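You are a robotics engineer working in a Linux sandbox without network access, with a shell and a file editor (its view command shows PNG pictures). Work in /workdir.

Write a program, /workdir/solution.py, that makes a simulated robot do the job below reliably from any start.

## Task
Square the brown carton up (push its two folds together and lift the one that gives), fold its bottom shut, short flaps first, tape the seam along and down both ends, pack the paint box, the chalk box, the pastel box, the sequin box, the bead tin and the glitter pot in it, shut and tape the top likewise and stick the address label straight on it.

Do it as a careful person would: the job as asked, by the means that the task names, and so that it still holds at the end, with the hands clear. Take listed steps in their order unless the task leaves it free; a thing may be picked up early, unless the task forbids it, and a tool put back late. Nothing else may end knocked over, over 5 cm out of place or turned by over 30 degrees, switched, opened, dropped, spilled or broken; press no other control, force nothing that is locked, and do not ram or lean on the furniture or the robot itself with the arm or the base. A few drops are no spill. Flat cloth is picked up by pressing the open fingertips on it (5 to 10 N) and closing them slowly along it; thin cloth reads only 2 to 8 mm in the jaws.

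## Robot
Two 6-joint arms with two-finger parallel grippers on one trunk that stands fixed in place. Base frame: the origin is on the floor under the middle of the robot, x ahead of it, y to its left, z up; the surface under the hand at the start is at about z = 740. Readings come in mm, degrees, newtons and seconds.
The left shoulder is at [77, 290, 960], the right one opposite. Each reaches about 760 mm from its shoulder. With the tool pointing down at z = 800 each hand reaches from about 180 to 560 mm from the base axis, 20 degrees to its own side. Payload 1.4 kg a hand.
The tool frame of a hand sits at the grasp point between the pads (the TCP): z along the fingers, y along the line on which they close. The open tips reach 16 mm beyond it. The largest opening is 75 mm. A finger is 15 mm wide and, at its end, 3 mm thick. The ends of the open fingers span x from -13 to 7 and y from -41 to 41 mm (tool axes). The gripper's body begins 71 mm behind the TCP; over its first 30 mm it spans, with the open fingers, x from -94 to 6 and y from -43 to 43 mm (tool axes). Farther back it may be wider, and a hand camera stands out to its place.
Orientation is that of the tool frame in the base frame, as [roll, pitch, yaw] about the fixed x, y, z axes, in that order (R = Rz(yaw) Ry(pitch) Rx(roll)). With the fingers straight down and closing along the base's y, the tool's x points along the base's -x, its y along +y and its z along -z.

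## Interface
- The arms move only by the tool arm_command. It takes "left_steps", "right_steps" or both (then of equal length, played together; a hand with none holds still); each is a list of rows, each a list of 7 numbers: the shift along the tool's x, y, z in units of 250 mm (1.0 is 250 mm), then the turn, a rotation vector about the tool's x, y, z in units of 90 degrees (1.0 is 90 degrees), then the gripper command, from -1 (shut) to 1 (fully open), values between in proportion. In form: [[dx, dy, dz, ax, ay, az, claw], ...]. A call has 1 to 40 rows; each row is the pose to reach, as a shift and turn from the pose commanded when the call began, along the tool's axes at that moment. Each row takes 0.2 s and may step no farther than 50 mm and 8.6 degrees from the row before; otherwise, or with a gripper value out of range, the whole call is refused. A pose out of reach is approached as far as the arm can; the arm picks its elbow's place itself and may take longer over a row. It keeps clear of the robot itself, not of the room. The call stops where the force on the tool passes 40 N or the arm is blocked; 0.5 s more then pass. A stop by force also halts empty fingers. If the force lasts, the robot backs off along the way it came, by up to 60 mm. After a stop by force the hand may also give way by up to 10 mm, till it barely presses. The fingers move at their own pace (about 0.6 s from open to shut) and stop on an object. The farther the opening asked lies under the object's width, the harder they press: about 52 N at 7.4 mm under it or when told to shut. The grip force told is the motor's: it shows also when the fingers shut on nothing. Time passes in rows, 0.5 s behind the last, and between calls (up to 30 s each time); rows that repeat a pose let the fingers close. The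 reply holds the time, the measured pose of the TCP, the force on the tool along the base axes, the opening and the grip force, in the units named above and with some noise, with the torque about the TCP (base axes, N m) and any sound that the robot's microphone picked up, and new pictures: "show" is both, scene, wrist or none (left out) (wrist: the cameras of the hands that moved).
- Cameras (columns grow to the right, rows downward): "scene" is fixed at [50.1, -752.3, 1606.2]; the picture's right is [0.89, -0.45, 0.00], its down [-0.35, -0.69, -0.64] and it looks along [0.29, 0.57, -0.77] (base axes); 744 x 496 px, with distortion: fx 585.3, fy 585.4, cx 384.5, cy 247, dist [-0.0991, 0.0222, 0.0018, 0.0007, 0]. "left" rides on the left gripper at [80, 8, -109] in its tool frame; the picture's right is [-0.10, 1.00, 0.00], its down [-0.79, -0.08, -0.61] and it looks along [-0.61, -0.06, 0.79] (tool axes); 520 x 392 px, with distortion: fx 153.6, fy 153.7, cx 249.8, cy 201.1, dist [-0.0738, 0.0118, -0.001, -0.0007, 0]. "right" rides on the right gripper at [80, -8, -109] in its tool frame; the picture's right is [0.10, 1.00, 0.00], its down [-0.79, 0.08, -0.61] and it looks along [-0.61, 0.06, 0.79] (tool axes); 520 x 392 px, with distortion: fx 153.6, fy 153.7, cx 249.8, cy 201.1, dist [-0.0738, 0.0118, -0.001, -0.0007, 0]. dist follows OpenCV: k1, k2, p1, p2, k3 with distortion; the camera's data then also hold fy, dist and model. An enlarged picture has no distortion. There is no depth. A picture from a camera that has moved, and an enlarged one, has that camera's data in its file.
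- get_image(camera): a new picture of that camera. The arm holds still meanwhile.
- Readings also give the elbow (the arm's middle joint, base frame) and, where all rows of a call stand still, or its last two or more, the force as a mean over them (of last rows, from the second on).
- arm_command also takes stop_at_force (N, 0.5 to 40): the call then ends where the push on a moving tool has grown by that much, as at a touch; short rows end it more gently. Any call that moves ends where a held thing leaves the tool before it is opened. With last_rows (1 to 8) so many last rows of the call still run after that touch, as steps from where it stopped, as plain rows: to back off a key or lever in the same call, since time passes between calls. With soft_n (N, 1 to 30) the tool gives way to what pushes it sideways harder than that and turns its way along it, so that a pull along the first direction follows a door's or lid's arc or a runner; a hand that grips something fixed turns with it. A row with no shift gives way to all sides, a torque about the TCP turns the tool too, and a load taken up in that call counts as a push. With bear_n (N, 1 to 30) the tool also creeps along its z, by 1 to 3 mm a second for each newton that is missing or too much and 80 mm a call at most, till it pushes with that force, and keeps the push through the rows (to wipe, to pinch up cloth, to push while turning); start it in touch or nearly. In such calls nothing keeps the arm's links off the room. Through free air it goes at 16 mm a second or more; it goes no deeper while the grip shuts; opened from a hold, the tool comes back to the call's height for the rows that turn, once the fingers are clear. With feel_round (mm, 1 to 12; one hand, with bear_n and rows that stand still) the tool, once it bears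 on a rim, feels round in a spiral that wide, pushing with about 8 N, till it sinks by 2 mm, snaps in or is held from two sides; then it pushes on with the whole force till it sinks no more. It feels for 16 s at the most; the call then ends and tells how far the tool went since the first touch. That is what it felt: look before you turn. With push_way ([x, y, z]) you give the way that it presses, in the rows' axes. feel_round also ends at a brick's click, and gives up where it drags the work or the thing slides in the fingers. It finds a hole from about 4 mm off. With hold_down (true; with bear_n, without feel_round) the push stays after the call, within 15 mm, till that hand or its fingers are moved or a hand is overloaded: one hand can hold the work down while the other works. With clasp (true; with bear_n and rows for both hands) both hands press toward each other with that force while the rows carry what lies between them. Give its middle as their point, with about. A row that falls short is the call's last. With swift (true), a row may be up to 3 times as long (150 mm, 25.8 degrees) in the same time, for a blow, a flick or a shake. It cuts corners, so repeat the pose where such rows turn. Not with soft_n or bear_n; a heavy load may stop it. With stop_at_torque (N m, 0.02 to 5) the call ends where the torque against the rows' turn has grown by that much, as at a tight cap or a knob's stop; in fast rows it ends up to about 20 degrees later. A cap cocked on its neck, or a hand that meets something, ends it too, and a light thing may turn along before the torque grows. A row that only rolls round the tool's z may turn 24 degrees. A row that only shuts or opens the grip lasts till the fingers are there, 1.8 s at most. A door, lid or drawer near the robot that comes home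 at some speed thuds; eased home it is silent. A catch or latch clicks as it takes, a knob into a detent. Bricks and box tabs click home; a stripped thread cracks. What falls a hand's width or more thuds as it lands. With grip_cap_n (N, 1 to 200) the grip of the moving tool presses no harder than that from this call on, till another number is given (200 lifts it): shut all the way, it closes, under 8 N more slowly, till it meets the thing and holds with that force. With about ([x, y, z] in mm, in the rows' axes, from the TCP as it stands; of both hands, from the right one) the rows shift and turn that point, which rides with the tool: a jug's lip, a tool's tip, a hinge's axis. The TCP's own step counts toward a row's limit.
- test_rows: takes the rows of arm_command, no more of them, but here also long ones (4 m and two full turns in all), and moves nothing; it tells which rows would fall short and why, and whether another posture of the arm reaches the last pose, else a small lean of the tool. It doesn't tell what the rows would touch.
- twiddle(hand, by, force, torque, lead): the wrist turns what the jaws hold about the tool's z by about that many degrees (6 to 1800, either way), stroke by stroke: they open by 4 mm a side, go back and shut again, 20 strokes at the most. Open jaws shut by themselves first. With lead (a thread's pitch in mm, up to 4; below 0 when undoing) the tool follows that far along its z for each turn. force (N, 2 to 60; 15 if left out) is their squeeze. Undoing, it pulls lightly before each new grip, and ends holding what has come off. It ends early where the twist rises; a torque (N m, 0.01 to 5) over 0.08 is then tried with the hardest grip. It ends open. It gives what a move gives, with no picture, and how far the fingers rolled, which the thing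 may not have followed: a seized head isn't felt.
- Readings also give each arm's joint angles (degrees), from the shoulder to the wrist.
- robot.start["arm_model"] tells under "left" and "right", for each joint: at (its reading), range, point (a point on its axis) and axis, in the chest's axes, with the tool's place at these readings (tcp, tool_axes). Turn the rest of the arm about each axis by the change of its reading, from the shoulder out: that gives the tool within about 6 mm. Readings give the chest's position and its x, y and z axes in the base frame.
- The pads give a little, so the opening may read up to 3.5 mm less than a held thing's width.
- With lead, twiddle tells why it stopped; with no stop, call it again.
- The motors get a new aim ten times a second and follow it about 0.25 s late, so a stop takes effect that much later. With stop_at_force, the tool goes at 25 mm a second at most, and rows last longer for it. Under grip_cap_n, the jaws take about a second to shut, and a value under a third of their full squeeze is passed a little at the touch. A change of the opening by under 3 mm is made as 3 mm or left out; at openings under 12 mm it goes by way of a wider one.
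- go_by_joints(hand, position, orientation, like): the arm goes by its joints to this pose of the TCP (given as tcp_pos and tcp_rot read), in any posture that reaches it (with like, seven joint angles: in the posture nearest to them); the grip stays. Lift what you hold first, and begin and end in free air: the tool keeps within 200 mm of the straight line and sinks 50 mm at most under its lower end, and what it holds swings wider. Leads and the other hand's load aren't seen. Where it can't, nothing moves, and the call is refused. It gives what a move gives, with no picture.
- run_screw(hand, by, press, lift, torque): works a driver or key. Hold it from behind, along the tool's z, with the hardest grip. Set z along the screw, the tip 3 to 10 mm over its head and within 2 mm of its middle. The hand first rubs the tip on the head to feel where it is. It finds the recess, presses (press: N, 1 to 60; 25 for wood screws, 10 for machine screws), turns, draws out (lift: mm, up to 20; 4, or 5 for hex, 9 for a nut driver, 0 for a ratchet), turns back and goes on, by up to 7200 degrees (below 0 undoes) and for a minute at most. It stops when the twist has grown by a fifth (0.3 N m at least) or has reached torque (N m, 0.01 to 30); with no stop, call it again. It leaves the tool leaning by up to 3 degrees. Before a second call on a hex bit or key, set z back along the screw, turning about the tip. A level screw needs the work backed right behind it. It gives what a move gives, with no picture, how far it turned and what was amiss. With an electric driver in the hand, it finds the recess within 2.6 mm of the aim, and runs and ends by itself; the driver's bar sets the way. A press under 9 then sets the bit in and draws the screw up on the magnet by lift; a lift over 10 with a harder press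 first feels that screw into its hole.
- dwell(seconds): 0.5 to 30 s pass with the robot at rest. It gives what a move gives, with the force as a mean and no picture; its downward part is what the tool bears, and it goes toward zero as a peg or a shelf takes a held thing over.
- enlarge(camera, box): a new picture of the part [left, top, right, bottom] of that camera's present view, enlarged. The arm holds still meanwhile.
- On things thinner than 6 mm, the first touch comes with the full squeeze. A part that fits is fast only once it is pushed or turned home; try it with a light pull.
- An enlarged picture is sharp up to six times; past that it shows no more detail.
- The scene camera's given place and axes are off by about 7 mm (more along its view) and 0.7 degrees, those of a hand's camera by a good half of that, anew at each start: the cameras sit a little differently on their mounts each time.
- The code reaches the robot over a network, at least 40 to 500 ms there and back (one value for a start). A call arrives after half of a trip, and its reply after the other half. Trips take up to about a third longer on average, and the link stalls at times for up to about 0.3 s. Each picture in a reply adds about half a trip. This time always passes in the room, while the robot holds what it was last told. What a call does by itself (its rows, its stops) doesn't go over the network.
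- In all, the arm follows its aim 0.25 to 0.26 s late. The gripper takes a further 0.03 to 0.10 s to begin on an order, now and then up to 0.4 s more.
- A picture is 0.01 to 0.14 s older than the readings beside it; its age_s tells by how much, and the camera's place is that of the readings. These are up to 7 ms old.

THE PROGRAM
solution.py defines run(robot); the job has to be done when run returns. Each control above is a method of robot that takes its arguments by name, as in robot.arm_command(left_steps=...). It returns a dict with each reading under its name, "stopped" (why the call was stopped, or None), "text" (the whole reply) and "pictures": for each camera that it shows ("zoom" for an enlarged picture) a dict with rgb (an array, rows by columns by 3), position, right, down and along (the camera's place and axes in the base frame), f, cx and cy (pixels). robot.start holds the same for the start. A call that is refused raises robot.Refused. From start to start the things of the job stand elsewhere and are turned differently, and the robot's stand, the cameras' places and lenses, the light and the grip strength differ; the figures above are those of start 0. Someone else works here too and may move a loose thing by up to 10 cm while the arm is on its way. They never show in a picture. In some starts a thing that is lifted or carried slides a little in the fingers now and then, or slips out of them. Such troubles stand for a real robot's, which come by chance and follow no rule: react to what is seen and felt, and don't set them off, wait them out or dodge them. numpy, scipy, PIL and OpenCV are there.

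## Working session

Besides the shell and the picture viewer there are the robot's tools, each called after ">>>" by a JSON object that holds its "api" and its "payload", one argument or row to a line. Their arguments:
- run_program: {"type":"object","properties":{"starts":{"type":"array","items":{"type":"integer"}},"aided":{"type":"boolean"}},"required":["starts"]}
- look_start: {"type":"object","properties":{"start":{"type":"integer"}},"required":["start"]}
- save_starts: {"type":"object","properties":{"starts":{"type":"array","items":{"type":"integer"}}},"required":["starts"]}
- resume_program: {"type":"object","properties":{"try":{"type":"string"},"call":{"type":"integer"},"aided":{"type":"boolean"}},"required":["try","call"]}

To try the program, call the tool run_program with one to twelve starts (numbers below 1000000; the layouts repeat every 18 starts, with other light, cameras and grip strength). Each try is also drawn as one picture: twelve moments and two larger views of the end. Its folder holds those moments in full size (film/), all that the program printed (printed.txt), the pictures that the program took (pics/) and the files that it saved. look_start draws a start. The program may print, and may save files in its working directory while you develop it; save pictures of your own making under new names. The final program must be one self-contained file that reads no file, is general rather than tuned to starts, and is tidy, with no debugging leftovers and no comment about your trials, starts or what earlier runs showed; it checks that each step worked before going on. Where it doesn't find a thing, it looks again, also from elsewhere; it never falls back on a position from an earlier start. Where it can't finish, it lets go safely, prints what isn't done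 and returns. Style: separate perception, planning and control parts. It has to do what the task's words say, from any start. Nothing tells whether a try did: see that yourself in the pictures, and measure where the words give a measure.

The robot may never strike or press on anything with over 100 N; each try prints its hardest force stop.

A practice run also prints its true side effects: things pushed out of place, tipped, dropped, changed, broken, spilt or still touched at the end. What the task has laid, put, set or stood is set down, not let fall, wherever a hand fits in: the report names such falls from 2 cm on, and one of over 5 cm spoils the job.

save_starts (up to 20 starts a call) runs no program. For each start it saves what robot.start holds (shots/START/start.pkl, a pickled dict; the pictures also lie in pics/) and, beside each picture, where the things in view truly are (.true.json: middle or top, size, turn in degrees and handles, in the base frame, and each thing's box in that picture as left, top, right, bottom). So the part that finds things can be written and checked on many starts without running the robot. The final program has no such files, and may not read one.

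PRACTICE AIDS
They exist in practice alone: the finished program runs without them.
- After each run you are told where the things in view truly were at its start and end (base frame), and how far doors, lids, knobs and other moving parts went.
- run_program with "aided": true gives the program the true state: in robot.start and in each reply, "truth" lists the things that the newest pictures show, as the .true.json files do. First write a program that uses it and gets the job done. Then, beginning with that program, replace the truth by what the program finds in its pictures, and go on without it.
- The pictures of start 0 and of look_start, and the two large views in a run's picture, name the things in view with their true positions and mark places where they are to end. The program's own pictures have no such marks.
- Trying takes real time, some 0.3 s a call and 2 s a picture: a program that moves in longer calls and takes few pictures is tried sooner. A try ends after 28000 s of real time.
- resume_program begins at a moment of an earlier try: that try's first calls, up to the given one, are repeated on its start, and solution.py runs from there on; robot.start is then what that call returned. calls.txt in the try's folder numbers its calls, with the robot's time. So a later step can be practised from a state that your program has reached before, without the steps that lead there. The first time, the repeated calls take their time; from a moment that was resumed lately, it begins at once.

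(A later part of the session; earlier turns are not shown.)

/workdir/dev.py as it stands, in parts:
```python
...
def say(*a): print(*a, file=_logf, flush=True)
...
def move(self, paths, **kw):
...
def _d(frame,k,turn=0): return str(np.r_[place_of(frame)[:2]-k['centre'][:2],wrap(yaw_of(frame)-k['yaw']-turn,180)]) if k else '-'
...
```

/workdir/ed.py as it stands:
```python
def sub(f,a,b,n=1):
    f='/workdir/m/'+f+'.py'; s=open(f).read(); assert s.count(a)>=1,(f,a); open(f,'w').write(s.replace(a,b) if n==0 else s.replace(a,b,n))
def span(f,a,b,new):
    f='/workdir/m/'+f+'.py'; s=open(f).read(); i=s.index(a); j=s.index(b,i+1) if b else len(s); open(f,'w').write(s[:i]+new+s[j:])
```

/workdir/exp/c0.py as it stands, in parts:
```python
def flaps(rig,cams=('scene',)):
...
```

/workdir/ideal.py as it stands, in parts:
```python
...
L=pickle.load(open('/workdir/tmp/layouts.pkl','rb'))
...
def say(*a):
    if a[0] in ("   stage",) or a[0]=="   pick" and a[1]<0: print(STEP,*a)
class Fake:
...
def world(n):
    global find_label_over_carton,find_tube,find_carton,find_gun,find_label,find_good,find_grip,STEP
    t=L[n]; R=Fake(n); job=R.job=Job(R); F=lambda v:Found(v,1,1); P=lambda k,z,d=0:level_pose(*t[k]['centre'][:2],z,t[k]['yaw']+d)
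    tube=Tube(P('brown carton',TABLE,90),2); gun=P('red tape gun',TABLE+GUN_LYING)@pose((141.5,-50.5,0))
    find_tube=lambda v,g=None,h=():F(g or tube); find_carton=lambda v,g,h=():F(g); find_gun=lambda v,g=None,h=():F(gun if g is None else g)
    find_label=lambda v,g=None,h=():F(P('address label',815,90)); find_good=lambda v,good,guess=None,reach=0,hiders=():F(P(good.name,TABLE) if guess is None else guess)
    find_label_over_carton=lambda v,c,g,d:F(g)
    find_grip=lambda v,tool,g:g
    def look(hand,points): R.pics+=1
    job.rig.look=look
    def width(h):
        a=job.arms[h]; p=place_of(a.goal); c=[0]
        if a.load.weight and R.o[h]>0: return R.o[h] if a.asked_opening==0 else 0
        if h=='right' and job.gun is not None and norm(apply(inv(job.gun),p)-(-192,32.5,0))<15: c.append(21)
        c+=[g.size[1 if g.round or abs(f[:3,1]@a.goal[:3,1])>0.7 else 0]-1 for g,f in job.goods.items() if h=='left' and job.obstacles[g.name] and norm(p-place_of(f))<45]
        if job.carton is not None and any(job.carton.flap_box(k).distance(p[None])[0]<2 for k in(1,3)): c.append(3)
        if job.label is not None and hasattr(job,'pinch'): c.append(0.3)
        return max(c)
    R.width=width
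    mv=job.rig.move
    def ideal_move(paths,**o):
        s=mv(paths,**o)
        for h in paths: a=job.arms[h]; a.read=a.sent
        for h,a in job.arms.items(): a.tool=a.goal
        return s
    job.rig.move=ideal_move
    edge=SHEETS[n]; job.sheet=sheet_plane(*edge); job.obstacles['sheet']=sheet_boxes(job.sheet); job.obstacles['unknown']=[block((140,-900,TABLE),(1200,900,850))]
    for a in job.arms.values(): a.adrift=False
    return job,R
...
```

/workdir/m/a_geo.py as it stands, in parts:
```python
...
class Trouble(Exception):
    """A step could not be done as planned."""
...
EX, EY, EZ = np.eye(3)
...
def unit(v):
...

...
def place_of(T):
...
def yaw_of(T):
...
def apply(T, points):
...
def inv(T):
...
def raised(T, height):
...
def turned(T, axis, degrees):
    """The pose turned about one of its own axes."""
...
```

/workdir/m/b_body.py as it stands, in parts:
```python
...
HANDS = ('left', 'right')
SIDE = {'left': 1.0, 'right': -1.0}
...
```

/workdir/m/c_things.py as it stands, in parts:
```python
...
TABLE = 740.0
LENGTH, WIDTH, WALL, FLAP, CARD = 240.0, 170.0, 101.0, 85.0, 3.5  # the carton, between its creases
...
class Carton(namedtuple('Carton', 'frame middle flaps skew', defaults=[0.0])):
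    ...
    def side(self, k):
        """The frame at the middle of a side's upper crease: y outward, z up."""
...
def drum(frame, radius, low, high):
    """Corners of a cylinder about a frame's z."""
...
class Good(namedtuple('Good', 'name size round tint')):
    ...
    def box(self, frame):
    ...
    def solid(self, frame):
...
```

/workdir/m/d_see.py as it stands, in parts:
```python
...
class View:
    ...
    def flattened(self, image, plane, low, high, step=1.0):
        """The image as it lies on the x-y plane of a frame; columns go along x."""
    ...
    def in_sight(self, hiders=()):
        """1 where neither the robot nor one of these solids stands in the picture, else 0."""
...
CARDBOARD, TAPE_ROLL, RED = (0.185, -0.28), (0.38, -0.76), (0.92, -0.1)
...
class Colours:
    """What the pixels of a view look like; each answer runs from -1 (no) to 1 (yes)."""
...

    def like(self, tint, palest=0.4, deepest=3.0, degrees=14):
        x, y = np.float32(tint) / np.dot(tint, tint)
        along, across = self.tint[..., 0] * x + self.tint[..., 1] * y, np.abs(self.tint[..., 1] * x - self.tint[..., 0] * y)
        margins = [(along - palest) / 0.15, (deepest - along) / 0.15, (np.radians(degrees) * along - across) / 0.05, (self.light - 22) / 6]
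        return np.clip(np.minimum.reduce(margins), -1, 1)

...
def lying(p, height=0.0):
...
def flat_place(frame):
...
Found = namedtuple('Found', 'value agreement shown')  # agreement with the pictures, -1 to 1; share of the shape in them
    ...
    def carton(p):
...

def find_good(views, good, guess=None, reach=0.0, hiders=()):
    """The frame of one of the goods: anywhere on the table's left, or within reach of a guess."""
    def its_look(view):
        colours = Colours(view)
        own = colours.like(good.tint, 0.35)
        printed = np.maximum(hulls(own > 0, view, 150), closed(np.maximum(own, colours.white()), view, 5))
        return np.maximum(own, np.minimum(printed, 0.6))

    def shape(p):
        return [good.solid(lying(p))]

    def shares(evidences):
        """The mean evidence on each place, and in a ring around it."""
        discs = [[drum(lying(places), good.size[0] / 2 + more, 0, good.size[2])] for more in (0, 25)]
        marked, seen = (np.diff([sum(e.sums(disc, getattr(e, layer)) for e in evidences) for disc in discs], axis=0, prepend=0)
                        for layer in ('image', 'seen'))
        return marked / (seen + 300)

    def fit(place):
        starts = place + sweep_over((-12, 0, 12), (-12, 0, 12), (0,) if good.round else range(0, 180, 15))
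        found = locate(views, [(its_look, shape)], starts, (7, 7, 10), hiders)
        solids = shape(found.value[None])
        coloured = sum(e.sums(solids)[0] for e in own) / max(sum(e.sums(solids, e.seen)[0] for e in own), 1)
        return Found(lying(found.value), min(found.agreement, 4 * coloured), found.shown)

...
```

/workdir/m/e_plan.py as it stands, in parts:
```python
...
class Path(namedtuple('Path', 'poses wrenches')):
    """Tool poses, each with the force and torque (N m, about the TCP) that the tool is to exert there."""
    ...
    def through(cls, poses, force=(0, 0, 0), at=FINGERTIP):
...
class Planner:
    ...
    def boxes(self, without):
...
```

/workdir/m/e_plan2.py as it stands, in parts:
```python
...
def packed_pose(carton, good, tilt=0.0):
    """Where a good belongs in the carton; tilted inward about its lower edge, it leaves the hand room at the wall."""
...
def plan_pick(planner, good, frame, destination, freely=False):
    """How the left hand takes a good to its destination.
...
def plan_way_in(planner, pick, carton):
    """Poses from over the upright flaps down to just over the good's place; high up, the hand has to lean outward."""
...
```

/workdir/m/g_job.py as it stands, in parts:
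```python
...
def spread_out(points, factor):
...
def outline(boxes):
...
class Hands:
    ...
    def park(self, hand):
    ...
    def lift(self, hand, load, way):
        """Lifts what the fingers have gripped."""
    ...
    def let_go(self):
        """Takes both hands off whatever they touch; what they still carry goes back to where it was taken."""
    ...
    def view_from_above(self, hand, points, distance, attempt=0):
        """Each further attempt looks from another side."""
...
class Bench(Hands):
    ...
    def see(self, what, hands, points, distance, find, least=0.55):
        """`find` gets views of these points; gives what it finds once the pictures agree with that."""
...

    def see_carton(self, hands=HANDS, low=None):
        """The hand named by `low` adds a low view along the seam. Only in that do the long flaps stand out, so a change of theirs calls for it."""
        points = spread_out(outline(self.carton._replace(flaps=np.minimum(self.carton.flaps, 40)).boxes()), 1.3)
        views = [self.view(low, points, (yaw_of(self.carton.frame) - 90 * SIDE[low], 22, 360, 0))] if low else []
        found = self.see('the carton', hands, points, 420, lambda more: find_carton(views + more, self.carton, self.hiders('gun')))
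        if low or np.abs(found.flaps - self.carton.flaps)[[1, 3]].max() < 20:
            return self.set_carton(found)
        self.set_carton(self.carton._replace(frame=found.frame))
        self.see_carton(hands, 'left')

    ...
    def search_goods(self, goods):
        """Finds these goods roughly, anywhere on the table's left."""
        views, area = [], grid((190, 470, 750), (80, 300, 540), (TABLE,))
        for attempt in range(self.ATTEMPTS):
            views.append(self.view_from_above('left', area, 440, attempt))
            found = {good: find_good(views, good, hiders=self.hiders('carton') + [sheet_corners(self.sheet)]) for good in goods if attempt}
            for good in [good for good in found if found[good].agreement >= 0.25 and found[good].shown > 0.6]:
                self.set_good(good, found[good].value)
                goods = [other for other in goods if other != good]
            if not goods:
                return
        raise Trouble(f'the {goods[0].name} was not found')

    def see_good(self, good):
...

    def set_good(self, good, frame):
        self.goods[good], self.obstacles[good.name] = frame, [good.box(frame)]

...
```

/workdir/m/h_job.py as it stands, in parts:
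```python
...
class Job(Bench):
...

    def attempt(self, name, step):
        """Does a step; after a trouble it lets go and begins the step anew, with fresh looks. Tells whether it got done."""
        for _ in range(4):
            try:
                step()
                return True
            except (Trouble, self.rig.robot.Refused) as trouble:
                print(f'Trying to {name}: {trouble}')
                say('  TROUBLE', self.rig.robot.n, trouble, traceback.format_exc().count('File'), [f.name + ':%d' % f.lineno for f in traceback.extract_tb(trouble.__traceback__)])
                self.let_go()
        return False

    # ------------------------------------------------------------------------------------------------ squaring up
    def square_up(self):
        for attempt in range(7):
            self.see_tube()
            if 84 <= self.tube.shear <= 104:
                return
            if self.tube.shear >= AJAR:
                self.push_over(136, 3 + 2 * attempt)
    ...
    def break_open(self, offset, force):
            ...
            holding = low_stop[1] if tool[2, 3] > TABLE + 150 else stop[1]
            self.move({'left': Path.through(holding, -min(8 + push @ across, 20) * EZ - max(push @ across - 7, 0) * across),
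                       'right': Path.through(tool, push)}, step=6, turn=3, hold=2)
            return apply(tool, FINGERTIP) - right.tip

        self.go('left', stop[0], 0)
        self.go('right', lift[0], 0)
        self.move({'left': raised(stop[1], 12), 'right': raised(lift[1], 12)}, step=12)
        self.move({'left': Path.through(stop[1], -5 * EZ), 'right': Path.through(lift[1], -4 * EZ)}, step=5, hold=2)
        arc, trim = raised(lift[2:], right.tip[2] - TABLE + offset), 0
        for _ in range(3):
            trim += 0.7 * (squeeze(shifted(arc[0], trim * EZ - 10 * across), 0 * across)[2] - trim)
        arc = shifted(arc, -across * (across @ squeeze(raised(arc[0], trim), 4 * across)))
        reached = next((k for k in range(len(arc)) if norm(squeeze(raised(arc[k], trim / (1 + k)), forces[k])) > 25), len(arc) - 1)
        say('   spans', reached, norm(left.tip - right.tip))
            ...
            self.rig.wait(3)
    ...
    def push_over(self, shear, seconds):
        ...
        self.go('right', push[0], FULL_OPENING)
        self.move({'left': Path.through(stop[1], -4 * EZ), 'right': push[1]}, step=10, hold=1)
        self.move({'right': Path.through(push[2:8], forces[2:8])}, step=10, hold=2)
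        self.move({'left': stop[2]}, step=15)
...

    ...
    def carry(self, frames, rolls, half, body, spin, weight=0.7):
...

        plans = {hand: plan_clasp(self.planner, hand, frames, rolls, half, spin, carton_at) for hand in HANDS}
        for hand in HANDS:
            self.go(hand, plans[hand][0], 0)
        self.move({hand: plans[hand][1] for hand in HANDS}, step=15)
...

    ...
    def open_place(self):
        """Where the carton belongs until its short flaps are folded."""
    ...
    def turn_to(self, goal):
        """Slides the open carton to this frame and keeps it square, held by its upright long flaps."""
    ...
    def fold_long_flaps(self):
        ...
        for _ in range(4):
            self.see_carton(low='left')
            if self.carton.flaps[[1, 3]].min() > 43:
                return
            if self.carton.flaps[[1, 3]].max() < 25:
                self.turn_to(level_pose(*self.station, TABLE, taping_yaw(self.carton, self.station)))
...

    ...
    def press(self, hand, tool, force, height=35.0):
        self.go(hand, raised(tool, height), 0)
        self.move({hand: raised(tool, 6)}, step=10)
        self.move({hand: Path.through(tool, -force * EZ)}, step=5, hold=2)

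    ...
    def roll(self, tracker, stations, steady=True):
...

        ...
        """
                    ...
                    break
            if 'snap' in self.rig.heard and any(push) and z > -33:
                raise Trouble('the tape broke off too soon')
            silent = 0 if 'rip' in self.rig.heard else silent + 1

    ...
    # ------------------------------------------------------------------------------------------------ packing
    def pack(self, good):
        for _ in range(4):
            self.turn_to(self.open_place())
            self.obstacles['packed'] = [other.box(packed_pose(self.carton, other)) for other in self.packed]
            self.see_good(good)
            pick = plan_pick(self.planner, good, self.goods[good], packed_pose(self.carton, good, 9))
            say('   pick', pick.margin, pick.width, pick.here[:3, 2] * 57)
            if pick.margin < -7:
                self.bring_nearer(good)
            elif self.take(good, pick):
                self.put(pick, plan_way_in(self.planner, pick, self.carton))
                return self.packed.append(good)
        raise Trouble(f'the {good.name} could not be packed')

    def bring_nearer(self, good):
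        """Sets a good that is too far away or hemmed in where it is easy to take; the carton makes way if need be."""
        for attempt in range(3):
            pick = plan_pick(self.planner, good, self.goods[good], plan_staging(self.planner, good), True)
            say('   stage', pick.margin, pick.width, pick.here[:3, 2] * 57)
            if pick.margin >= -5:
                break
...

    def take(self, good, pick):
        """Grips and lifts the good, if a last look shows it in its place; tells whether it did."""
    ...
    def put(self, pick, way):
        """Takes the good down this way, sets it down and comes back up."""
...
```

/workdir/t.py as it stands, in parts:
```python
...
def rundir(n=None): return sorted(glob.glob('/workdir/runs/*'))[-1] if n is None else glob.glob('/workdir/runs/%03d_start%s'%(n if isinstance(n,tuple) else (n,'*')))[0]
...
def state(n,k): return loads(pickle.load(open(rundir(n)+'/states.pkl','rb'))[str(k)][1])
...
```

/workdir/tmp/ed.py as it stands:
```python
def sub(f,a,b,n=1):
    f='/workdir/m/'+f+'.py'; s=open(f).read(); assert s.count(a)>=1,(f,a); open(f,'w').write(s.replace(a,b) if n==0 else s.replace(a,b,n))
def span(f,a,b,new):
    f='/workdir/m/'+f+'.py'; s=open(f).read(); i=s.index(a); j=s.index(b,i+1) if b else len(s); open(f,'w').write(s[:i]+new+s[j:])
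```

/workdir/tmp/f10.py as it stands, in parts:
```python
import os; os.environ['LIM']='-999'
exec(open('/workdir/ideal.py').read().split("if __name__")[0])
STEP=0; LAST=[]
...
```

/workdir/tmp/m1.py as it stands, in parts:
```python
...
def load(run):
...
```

```bash
cd /workdir; grep -v "  mv\|fit" runs/083_start9/dev.txt | cut -c1-250; for r in 084_start10 085_start12; do grep -v "  mv\|fit" runs/$r/dev.txt | cut -c1-160; done
```

```text
== 18 stick the label on  call 674 t 1698 real 0
  SEE 676 label [ 648.4 -456.9    0.1] err [-4.6  3.1  0.1]
  SEE 680 carton [427.4 -68.2  37.5] [90. 93. 75. 94.] sk -0 | T90 mid [428. -71. 792.] yaw 38.0 bt:90 ft:90 lb:90 lt:90 lw:88 rt:90
  SEE 691 carton [414.4 -56.5 -24.3] [90. 98. 82. 95.] sk 0 | T90 mid [417.5 -59.  792. ] yaw -24.5 bb:90 bt:90 ft:90 lt:90 lw:88 rb:90 rt:90
  SEE 693 label [ 647.9 -458.8   -0.3] err [-5.1  1.2 -0.3]
   label None {'name': 'address label', 'centre': [386.0, -28.0, 926.0], 'size': [76.0, 114.0, 0.0], 'yaw': -25.0, 'tilt': 22, 'foot_top_z': [909.0, 944.0]}
   label (array([10.2,  0.7, -0.9]), array([387.6, -21.7,  64.5]), (0.9806393431547271, 0.9492944881938897)) {'name': 'address label', 'centre': [386.0, -28.0, 926.0], 'size': [76.0, 114.0, 0.0], 'yaw': -25.0, 'tilt': 22, 'foot_top_z': [909.0, 944.0]
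   label None {'name': 'address label', 'centre': [450.0, -78.0, 845.0], 'size': [76.0, 114.0, 0.0], 'yaw': -24.0, 'tilt': 0, 'foot_top_z': [845.0, 845.0]}
   label (array([-1.7,  3.5,  0.4]), array([447.8, -73.5,  66.1]), (0.9310235666199225, 0.974199611857786)) {'name': 'address label', 'centre': [450.0, -78.0, 845.0], 'size': [76.0, 114.0, 0.0], 'yaw': -24.0, 'tilt': 0, 'foot_top_z': [845.0, 845.0]}
== end call 729 t 1848 real 155 views 10
== 2 square the carton up  call 56 t 133 real 0
  SEE 60 tube [396.7  22.3   0.5] 3 | T0 bb:0 bt:0 fb:0 lb:0 lt:0 lw:2
   spans 12 293.10186907001986
  SEE 89 tube [395.8  26.    1.4] 36 | T0 mid [398.5 -46.  794.5] yaw 1.2 bb:0 bt:0 lb:0 lw:37 rb:-0
  ! 92 arm_command stopped in row 9 (left hand): the force on the tool passed its limit at 40 N (the readings are from after the stop); the commanded pose is no
  TROUBLE 92 a move was stopped: stopped in row 9 (left hand): the force on the tool passed its limit at 40 N (the readings are from after the stop); the comman
  SEE 104 tube [396.2  26.2   1.4] 36 | T0 mid [398.5 -46.  794.5] yaw 1.2 bb:0 bt:0 lb:0 lw:37 rb:-0
  SEE 118 tube [389.8  -3.6   0.7] 92 | T0 mid [391.  -5. 829.] yaw 0.5 bb:0 bt:0 fb:0 ft:0 lb:0 lw:91 rb:-0
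== 3 stand it bottom up  call 118 t 300 real 116
  SEE 122 tube [389.4  -2.9   0.2] 92 | T0 mid [391.  -5. 829.] yaw 0.5 bb:0 bt:0 fb:0 lb:0 lt:0 lw:91 rb:-0
  SEE 133 carton [416.6 -38.   -3.7] [0. 0. 0. 0.] sk -6 | T90 mid [418.  -41.5 876. ] yaw -4.2 bb:0 fb:0 lb:0 lw:84 rb:-0 rt:-0
== end call 133 t 348 real 156 views 12
== 2 square the carton up  call 56 t 111 real 0
  SEE 60 tube [433.6  75.4 -10.2] 3 | T0 mid [421.  -6. 747.] yaw -10.6 bb:0 bt:0 fb:0 lb:0 lw:2 rb:-0 rt:-0
  SEE 62 gun [ 587.1 -343.2   14. ] err [-7.4  0.5  0. ]
  SEE 79 tube [433.4  75.3 -10.1] 3 | T0 mid [421.  -6. 747.] yaw -10.6 bb:0 fb:0 lb:0 lt:0 lw:2 rb:-0
   spans 10 358.1884157692883
  SEE 106 tube [425.1  78.3  -9.1] 15 | T0 mid [415.  -1. 771.] yaw -9.5 bb:0 bt:0 fb:0 lb:0 lw:19 rb:-0 rt:-0
   spans 11 277.8050939132777
  SEE 134 tube [424.   84.7  -8.7] 34 | T0 mid [416.5  16.  792.5] yaw -8.8 bb:0 bt:0 lb:0 lw:35 rb:-0 rt:-0
  SEE 148 tube [413.5  42.8  -7.4] 94 | T0 mid [416.5  49.5 828.5] yaw -7.8 bb:0 bt:0 ft:0 lb:0 lw:94 rb:-0 rt:-0
== 3 stand it bottom up  call 148 t 333 real 185
  SEE 152 tube [414.6  42.7  -7.9] 95 | T0 mid [416.5  49.5 828.5] yaw -7.8 bb:0 bt:0 lb:0 lw:94 rb:-0 rt:-0
  SEE 164 carton [419.7 -37.3  -6.4] [0. 0. 0. 0.] sk 5 | T90 mid [422.5 -37.  876. ] yaw -6.4 bb:0 fb:0 lb:0 lw:95 rb:-0 rt:-0
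== end call 164 t 379 real 225 views 16
```

View /workdir/runs/083_start9/film.png

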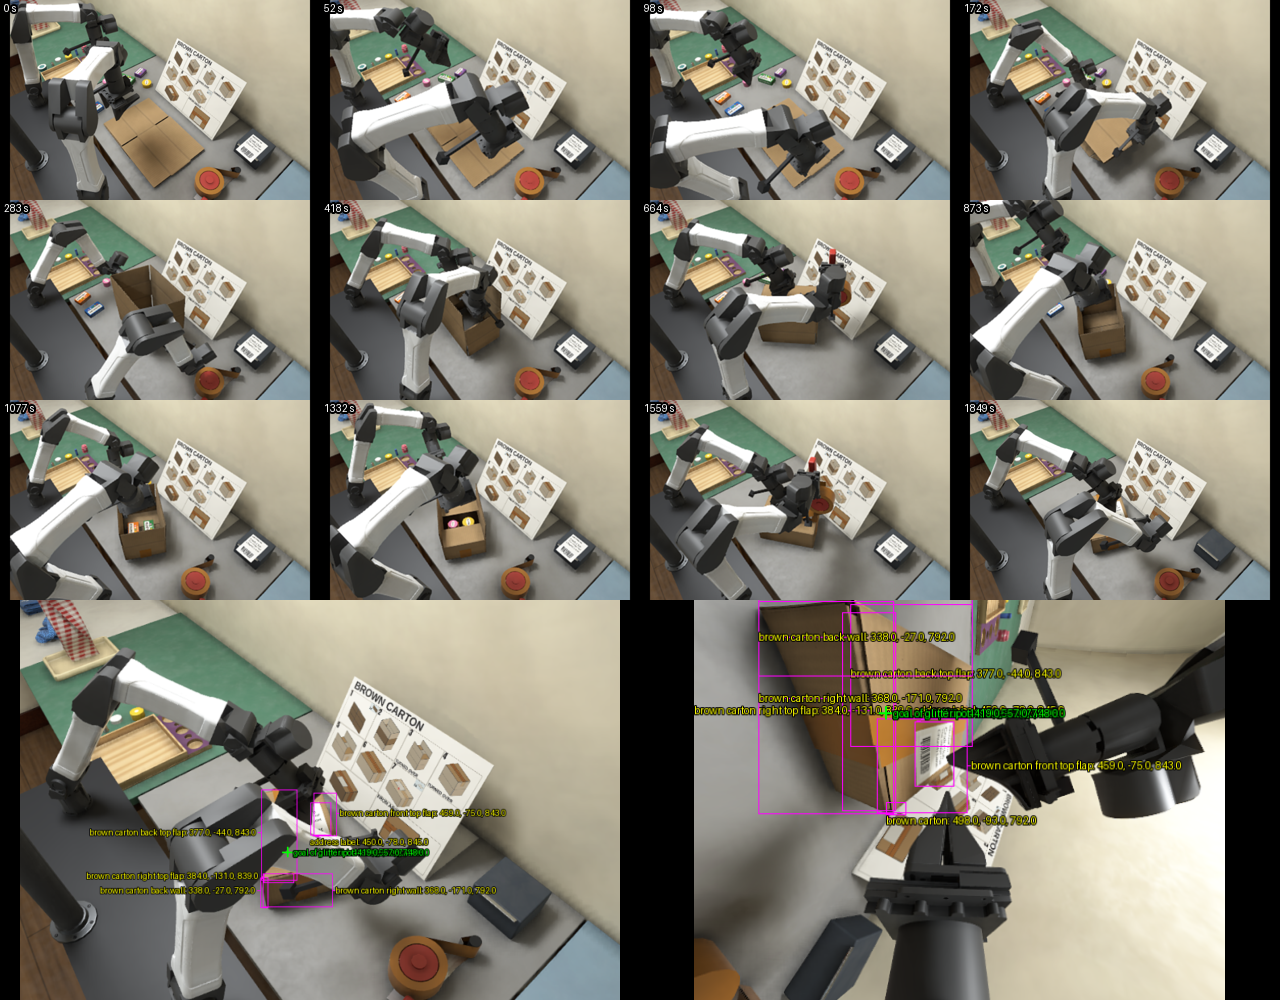

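```bash
cd /workdir && grep -v "fit" runs/084_start10/dev.txt | sed -n '/SEE 89/,/SEE 118/p' | cut -c1-130; ./py - <<'E'
from t import *
log=pickle.load(open(rundir((84,10))+'/log.pkl','rb'))
for n,name,kw,r in log:
    if n==92: print(r['text']); print(np.array(kw['left_steps'])[:,:3]*250)
E
grep -l "passed its limit" runs/08*/dev.txt | while read f; do echo $f; grep -A1 -B1 "! .*passed its limit" $f | cut -c1-130; done
```

```text
  SEE 89 tube [395.8  26.    1.4] 36 | T0 mid [398.5 -46.  794.5] yaw 1.2 bb:0 bt:0 lb:0 lw:37 rb:-0
  mv 90 l [392. 177. 813.] err [0. 2. 3.] 0d F [-0.  0.  1.] w [0. 0. 0.] o 0.0
  mv 91 r [ 404. -247.  885.] err [ 2. -2.  1.] 1d F [-2.  1.  0.] w [0. 0. 0.] o 74.8
  ! 92 arm_command stopped in row 9 (left hand): the force on the tool passed its limit at 40 N (the readings are from after the s
  mv 92 l [382. 158. 743.] err [0. 0. 0.] 0d F [0. 1. 1.] w [0. 0. 0.] o 0.0
  mv 92 r [ 403. -222.  839.] err [0. 0. 0.] 0d F [ 0.  0. -1.] w [0. 0. 0.] o 74.8
  TROUBLE 92 a move was stopped: stopped in row 9 (left hand): the force on the tool passed its limit at 40 N (the readings are fr
  mv 93 l [383. 159. 807.] err [ 0.  1. -6.] 1d F [ 1. -1. -2.] w [0. 0. 0.] o 0.0
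  mv 94 r [ 428. -264.  891.] err [0. 1. 3.] 1d F [-1.  1.  0.] w [0. 0. 0.] o 74.8
  mv 95 l [383. 159. 807.] err [ 0.  1. -6.] 1d F [ 0.  0. -1.] w [0. 0. 0.] o 0.0
  mv 96 r [ 428. -265.  891.] err [0. 0. 2.] 0d F [-1.  1.  0.] w [0. 0. 0.] o 0.0
  mv 99 l [ 285.   68. 1059.] err [-0. -1. -2.] 1d F [-1.  0. -2.] w [0. 0. 0.] o 0.0
  mv 103 r [ 294. -113. 1056.] err [ 1.  1. -0.] 0d F [ 0. -0. -1.] w [0. 0. 0.] o 0.0
  SEE 104 tube [396.2  26.2   1.4] 36 | T0 mid [398.5 -46.  794.5] yaw 1.2 bb:0 bt:0 lb:0 lw:37 rb:-0
  mv 105 l [393. 174. 810.] err [ 0. -1. -0.] 0d F [-1.  0.  0.] w [0. 0. 0.] o 0.0
  mv 106 r [ 403. -246.  886.] err [ 0. -0.  2.] 1d F [ 0. -0.  1.] w [0. 0. 0.] o 75.0
  mv 107 l [387. 161. 740.] err [-7. 10. -0.] 3d F [-3.  6. 10.] w [ 0.  0. -4.] o 0.0
  mv 107 r [ 402. -222.  835.] err [-0. -2.  1.] 1d F [-1.  1.  1.] w [0. 0. 0.] o 75.0
  mv 108 r [396. -53. 888.] err [ -2. -16.   3.] 2d F [-0. -9. 16.] w [ -0.   1. -13.] o 75.0
  mv 109 l [390. 191. 786.] err [-2.  1. -4.] 1d F [ 2. -1. -1.] w [0. 0. 0.] o 0.0
  mv 110 l [ 291.  390. 1059.] err [ 1.  0. -1.] 1d F [-2. -2. -4.] w [0. 0. 0.] o 0.0
  mv 111 r [389.  12. 850.] err [ -7. -20.   2.] 3d F [-4. -7. 10.] w [ 0. -2. -7.] o 75.0
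  mv 113 r [397. -50. 890.] err [-1.  6.  1.] 1d F [ 5.  1. -1.] w [-0.  2. -0.] o 75.0
  mv 114 r [ 399. -137.  935.] err [-1. -1. -4.] 1d F [-2.  0. -2.] w [0. 0. 0.] o 75.0
  mv 115 l [ 281.  126. 1067.] err [-2. -1. -1.] 1d F [-0.  1. -2.] w [0. 0. 0.] o 0.0
  mv 117 r [ 283.  -86. 1072.] err [ 1.  0. -3.] 1d F [-0.  0. -1.] w [0. 0. 0.] o 75.0
  SEE 118 tube [389.8  -3.6   0.7] 92 | T0 mid [391.  -5. 829.] yaw 0.5 bb:0 bt:0 fb:0 ft:0 lb:0 lw:91 rb:-0
t: 227.8
left_tcp_pos: [379.6, 164.6, 759.5]
left_tcp_rot: [-146.0, 27.9, 158.5]
left_wrist_force: [0.1, 0.9, 0.8]
left_ft_torque: [-0.08, 0.1, -0.01]
left_opening: 0.0
left_grasp_force: 0.2
left_joint angles: [6.8, 33.6, 0.0, 125.4, 3.2, 50.3, -16.9]
left_elbow: [224.9, 279.9, 1180.2]
right_tcp_pos: [400.2, -240.1, 848.4]
right_tcp_rot: [118.0, 16.2, -178.5]
right_wrist_force: [0.4, 0.3, -0.7]
right_ft_torque: [0.02, -0.05, 0.0]
right_opening: 74.8
right_grasp_force: 0.1
right_joint angles: [-13.3, 40.3, 0.0, 101.0, 51.2, 27.5, -32.1]
right_elbow: [245.0, -344.0, 1161.0]
left joints allow a turn about the tool's z of: [100.0, -140.0]
right joints allow a turn about the tool's z of: [160.0, -80.0]
chest position: [-0.1, 0.0, 960.0]
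chest axes: [[1.0, 0.0, 0.0], [0.0, 1.0, 0.0], [0.0, 0.0, 1.0]]
stops so far: 1, the hardest at 40 N
stopped in row 9 (left hand): the force on the tool passed its limit at 40 N (the readings are from after the stop); the commanded pose is now the measured one
[[ 5.1  2.8  8.8]
 [10.2  5.5 17.5]
 [15.4  8.2 26.2]
 [20.6 10.9 34.8]
 [25.9 13.6 43.4]
 [31.1 16.2 52. ]
 [36.5 18.9 60.5]
 [41.8 21.5 69. ]
 [41.8 21.5 69. ]]
runs/080_start0/dev.txt
  mv 133 r [ 353. -377.  890.] err [ 1. -1. -1.] 1d F [0. 0. 1.] w [0. 0. 0.] o 74.6
  ! 134 arm_command stopped in row 9 (left hand): the force on the tool passed its limit at 40 N (the readings are from after the 
  mv 134 l [333.  30. 737.] err [0. 0. 0.] 0d F [ 0. -1.  0.] w [0. 0. 0.] o 0.0
runs/082_start12/dev.txt
  mv 382 r [ 398. -110.  813.] err [1. 0. 4.] 0d F [-2. -6.  2.] w [1. 4. 0.] o 0.0
  ! 383 arm_command stopped in row 4 (left hand): the force on the tool passed its limit at 40 N (the readings are from after the 
  mv 383 l [463. 285. 745.] err [0. 0. 0.] 0d F [1. 1. 0.] w [0. 0. 0.] o 0.0
runs/084_start10/dev.txt
  mv 91 r [ 404. -247.  885.] err [ 2. -2.  1.] 1d F [-2.  1.  0.] w [0. 0. 0.] o 74.8
  ! 92 arm_command stopped in row 9 (left hand): the force on the tool passed its limit at 40 N (the readings are from after the s
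  mv 92 l [382. 158. 743.] err [0. 0. 0.] 0d F [0. 1. 1.] w [0. 0. 0.] o 0.0
```

```bash
cd /workdir && ./py - <<'E'
from ed import *
sub('h_job',"""        self.move({'left': Path.through(stop[1], -5 * EZ), 'right': Path.through(lift[1], -4 * EZ)}, step=5, hold=2)""","""        self.move({'left': Path.through(stop[1], -5 * EZ), 'right': Path.through(lift[1], -4 * EZ)}, step=3, hold=2)""")
sub('h_job',"""        self.move({'left': Path.through(stop[1], -4 * EZ), 'right': push[1]}, step=10, hold=1)
""","""        self.move({'left': raised(stop[1], 12), 'right': push[1]}, step=12)
        self.move({'left': Path.through(stop[1], -4 * EZ)}, step=3, hold=1)
""")
sub('h_job',"""        self.move({hand: raised(tool, 6)}, step=10)
        self.move({hand: Path.through(tool, -force * EZ)}, step=5, hold=2)""","""        self.move({hand: raised(tool, 8)}, step=10)
        self.move({hand: Path.through(tool, -force * EZ)}, step=4, hold=2)""")
span('h_job','    def attempt(self, name, step):','    # -----','''    def attempt(self, name, step):
        """Does a step; after a trouble it lets go and begins the step anew, with fresh looks. Tells whether it got done."""
        for again in range(4):
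            try:
                if again:
                    self.let_go()
                step()
                return True
            except Exception as trouble:
                print(f'Trying to {name}: {trouble}')
                say('  TROUBLE', self.rig.robot.n, repr(trouble), traceback.format_exc().count('File'), [f.name + ':%d' % f.lineno for f in traceback.extract_tb(trouble.__traceback__)])
        return False

    def stand_back(self):
        self.let_go()
        for hand in HANDS:
            self.park(hand)

''')
sub('h_job',"""    for hand in HANDS:
        job.attempt('take the hands clear', lambda: job.park(hand))""","""    job.attempt('take the hands clear', job.stand_back)""")
# ---- tape check
sub('h_job',"""            if 'snap' in self.rig.heard and any(push) and z > -33:
                raise Trouble('the tape broke off too soon')
""","")
sub('h_job',"""        self.see_carton(low='left')
        if self.carton.flaps[[1, 3]].min() < 76:
            raise Trouble('the tape does not hold the flaps')
""","""        self.check_tape()

    def check_tape(self):
        self.see_carton(low='left')
        if self.carton.flaps[[1, 3]].min() < 76:
            raise Trouble('the tape does not hold the flaps')
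        views = []
        for pitch in (30, 42):
            views += [self.view_along_seam(hand, pitch) for hand in HANDS]
            say('   tape', taped_shares(views, self.carton))
            if min(taped_shares(views, self.carton)) > 0.85:
                return
        raise Trouble('the tape does not run along the whole seam and down both ends')
""")
span('g_job','    def see_carton(self, hands=HANDS, low=None):','        found = self.see(','''    def around_carton(self):
        return spread_out(outline(self.carton._replace(flaps=np.minimum(self.carton.flaps, 40)).boxes()), 1.3)

    def view_along_seam(self, hand, pitch):
        return self.view(hand, self.around_carton(), (yaw_of(self.carton.frame) - 90 * SIDE[hand], pitch, 360, 0))

    def see_carton(self, hands=HANDS, low=None):
        """The hand named by `low` adds a low view along the seam. Only in that do the long flaps stand out, so a change of theirs calls for it."""
        points, views = self.around_carton(), [self.view_along_seam(low, 22)] if low else []
''')
sub('d_see','''def find_good(views, good, guess=None, reach=0.0, hiders=()):
    """The frame of one of the goods: anywhere on the table's left, or within reach of a guess."""
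''','''def taped_shares(views, carton):
    """How much of the seam, and of the walls under its two ends, shows the tape's deeper tint in at least one view."""
    def taped(view, plane, first, last):
        depth, seen = (view.flattened(layer, plane, (-68, first), (69, last), 4) for layer in (Colours(view).depth(CARDBOARD), view.in_sight()))
        middle, beside = np.median(depth[:, 14:21], 1), np.median(np.hstack([depth[:, :8], depth[:, -8:]]), 1)
        return (middle > 1.35 * beside) & (seen[:, 14:21].min(1) > 0.9) & (unit(apply(inv(plane), place_of(view.pose)))[2] > 0.25)

    strips = [(raised(carton.frame, carton.top), -108, 109)] + [(turned(carton.side(k), EX, -90), 4, 25) for k in (0, 2)]
    return [float(np.any([taped(view, *strip) for view in views], 0).mean()) for strip in strips]


def find_good(views, good, guess=None, reach=0.0, hiders=()):
    """The frame of one of the goods: anywhere on the table's left, or within reach of a guess and at its height."""
    height = 0 if guess is None else guess[2, 3] - TABLE

''')
sub('d_see','return [good.solid(lying(p))]','return [good.solid(lying(p, height))]')
sub('d_see','drum(lying(places), good','drum(lying(places, height), good')
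sub('d_see','return Found(lying(found.value), min(','return Found(lying(found.value, height), min(')
span('d_see','    def like(self','        margins = [','''    def depth(self, tint):
        """How many times this tint each pixel has."""
        return self.tint @ np.float32(np.divide(tint, np.dot(tint, tint)))

    def like(self, tint, palest=0.4, deepest=3.0, degrees=14):
        along, across = self.depth(tint), np.abs(self.depth((-tint[1], tint[0])))
''')
# ---- packed check
sub('g_job','''    def set_good(self, good, frame):''','''    def is_in_carton(self, good):
        place = packed_pose(self.carton, good)
        for pitch, reach in ((88, 12), (80, 110), (88, 110)):
            view = self.view('left', drum(place, 130, 0, 30), (-40, pitch, 320, 0), spread=(40, 5, 30, 50))
            found = find_good([view], good, place, reach)
            say('   packed', flat_place(inv(place) @ found.value), found[1:], _d(found.value, self.rig.robot.fresh.get(good.name)))
            if found.agreement >= 0.33 and np.all(np.abs(place_of(inv(self.carton.frame) @ found.value)[:2]) < (WIDTH / 2, LENGTH / 2)):
                return True
        return False

    def set_good(self, good, frame):''')
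sub('g_job',"views.append(self.view_from_above('left', area, 440, attempt))","views.append(self.view_from_above('left', spread_out(area, 1 + 0.5 * (attempt > 1)), 440, attempt))")
span('h_job','    def pack(self, good):','    def bring_nearer','''    def pack(self, good):
        for _ in range(6):
            lifted = not self.obstacles[good.name]
            if lifted and self.is_in_carton(good):
                return self.packed.append(good)
            self.turn_to(self.open_place())
            self.obstacles['packed'] = [other.box(packed_pose(self.carton, other)) for other in self.packed]
            self.see_good(good)
            pick = plan_pick(self.planner, good, self.goods[good], packed_pose(self.carton, good, 9))
            say('   pick', pick.margin, pick.width, pick.here[:3, 2] * 57)
            if pick.margin < -7:
                self.bring_nearer(good)
            elif self.take(good, pick):
                self.put(pick, plan_way_in(self.planner, pick, self.carton))
        raise Trouble(f'the {good.name} could not be packed')

''')
E
./py - <<'E'
from t import *
import glob
for d in sorted(glob.glob('runs/08[02]_start*')):
    r,s=int(d[5:8]),int(d.split('start')[1]); st=pickle.load(open(d+'/states.pkl','rb')); vs=views((r,s))
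    for k in (7,17):
        if str(k) not in st: continue
        n=st[str(k)][0]; job=state((r,s),k)[0]
        V=[v['view'] for v in vs if n-6<=int(v['file'].split('/v')[-1][:-4])<=n]
        U=[v['view'] for v in vs if v['tag']==str(k-1)][:5]
        print(r,s,k,len(V),np.round(taped_shares(V,job.carton),2),np.round(taped_shares(V[:1],job.carton),2),'before',np.round(taped_shares(U,job.carton),2))
E
```

```text
80 0 7 3 [1. 1. 0.] [0. 1. 0.] before [0. 0. 0.]
80 1 7 3 [1. 1. 0.] [0. 1. 0.] before [0.1 0.  0. ]
80 2 7 3 [1. 1. 0.] [0. 1. 0.] before [0.1 0.  0. ]
82 11 7 3 [1. 1. 0.] [1. 1. 0.] before [0. 0. 0.]
82 11 17 3 [1. 1. 0.] [1. 1. 0.] before [0.1 0.  0. ]
82 13 7 3 [1. 1. 0.] [0. 1. 0.] before [0.2 0.  0. ]
82 6 7 3 [1. 1. 0.] [0. 1. 0.] before [0. 0. 0.]
82 6 17 3 [1. 1. 0.] [1. 1. 0.] before [0.1 0.  0. ]
82 9 7 3 [1. 1. 0.] [0. 1. 0.] before [0.1 0.  0. ]
82 9 17 3 [1. 1. 0.] [1. 1. 0.] before [0.2 0.  0. ]
```

```bash
cd /workdir && sed -i 's/for pitch in (30, 42):/for pitch in (35, 48):/' m/h_job.py && python3 - <<'E'
s=open('/workdir/ideal.py').read()
s=s.replace("    t=L[n]; R=Fake(n);","    t=L[n]; t.setdefault('red tape gun',dict(centre=[L[n]['address label']['centre'][0]-240,-400,0],yaw=30)); R=Fake(n);")
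s=s.replace("global find_label_over_carton,","global taped_shares,find_label_over_carton,").replace("    find_grip=lambda","    taped_shares=lambda v,c:[1]\n    find_grip=lambda")
s=s.replace('a[0]=="   pick" and a[1]<0','a[0]=="   pick" and a[1]<-5')
open('/workdir/ideal.py','w').write(s)
E
LIM=-6 ./id 13,14,15 16,17,7
```

```text
layout 13
9    pick -15.317338912137537 52 [ -4.7  11.8 -55.6]
9    stage -12.078872825094457 52 [-10.4  15.7 -53.8]
9    stage -4.8798181192629215 52 [-10.8  32.2 -45.8]
  station [389. -80.] calls 533 rows 5466 pics 145 226s
layout 14
9    pick -8.045266673083992 52 [ -8.3   3.  -56.3]
9    stage 0.10953574150184409 52 [-16.4  -1.7 -54.6]
  station [ 390. -110.] calls 494 rows 5146 pics 137 178s
Traceback (most recent call last):
  File "/workdir/ideal.py", line 74, in <module>
    job,R=world(n); t0=time.time(); print('layout',n)
          ~~~~~^^^
  File "/workdir/ideal.py", line 35, in world
    tube=Tube(P('brown carton',TABLE,90),2); gun=P('red tape gun',TABLE+GUN_LYING)@pose((141.5,-50.5,0))
              ~^^^^^^^^^^^^^^^^^^^^^^^^^
  File "/workdir/ideal.py", line 34, in <lambda>
    t=L[n]; t.setdefault('red tape gun',dict(centre=[L[n]['address label']['centre'][0]-240,-400,0],yaw=30)); R=Fake(n); job=R.job=Job(R); F=lambda v:Found(v,1,1); P=lambda k,z,d=0:level_pose(*t[k]['centre'][:2],z,t[k]['
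                                                                                                                                                                                                 ~^^^
KeyError: 'brown carton'
Traceback (most recent call last):
  File "/workdir/ideal.py", line 74, in <module>
    job,R=world(n); t0=time.time(); print('layout',n)
          ~~~~~^^^
  File "/workdir/ideal.py", line 35, in world
    tube=Tube(P('brown carton',TABLE,90),2); gun=P('red tape gun',TABLE+GUN_LYING)@pose((141.5,-50.5,0))
              ~^^^^^^^^^^^^^^^^^^^^^^^^^
  File "/workdir/ideal.py", line 34, in <lambda>
    t=L[n]; t.setdefault('red tape gun',dict(centre=[L[n]['address label']['centre'][0]-240,-400,0],yaw=30)); R=Fake(n); job=R.job=Job(R); F=lambda v:Found(v,1,1); P=lambda k,z,d=0:level_pose(*t[k]['centre'][:2],z,t[k]['
                                                                                                                                                                                                 ~^^^
KeyError: 'brown carton'
```

```bash
cd /workdir && sed -i 's/if pick.margin >= -5:/if pick.margin >= -5 - 2 * attempt:/' m/h_job.py && ./mk
```

```text
04:33:14
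```

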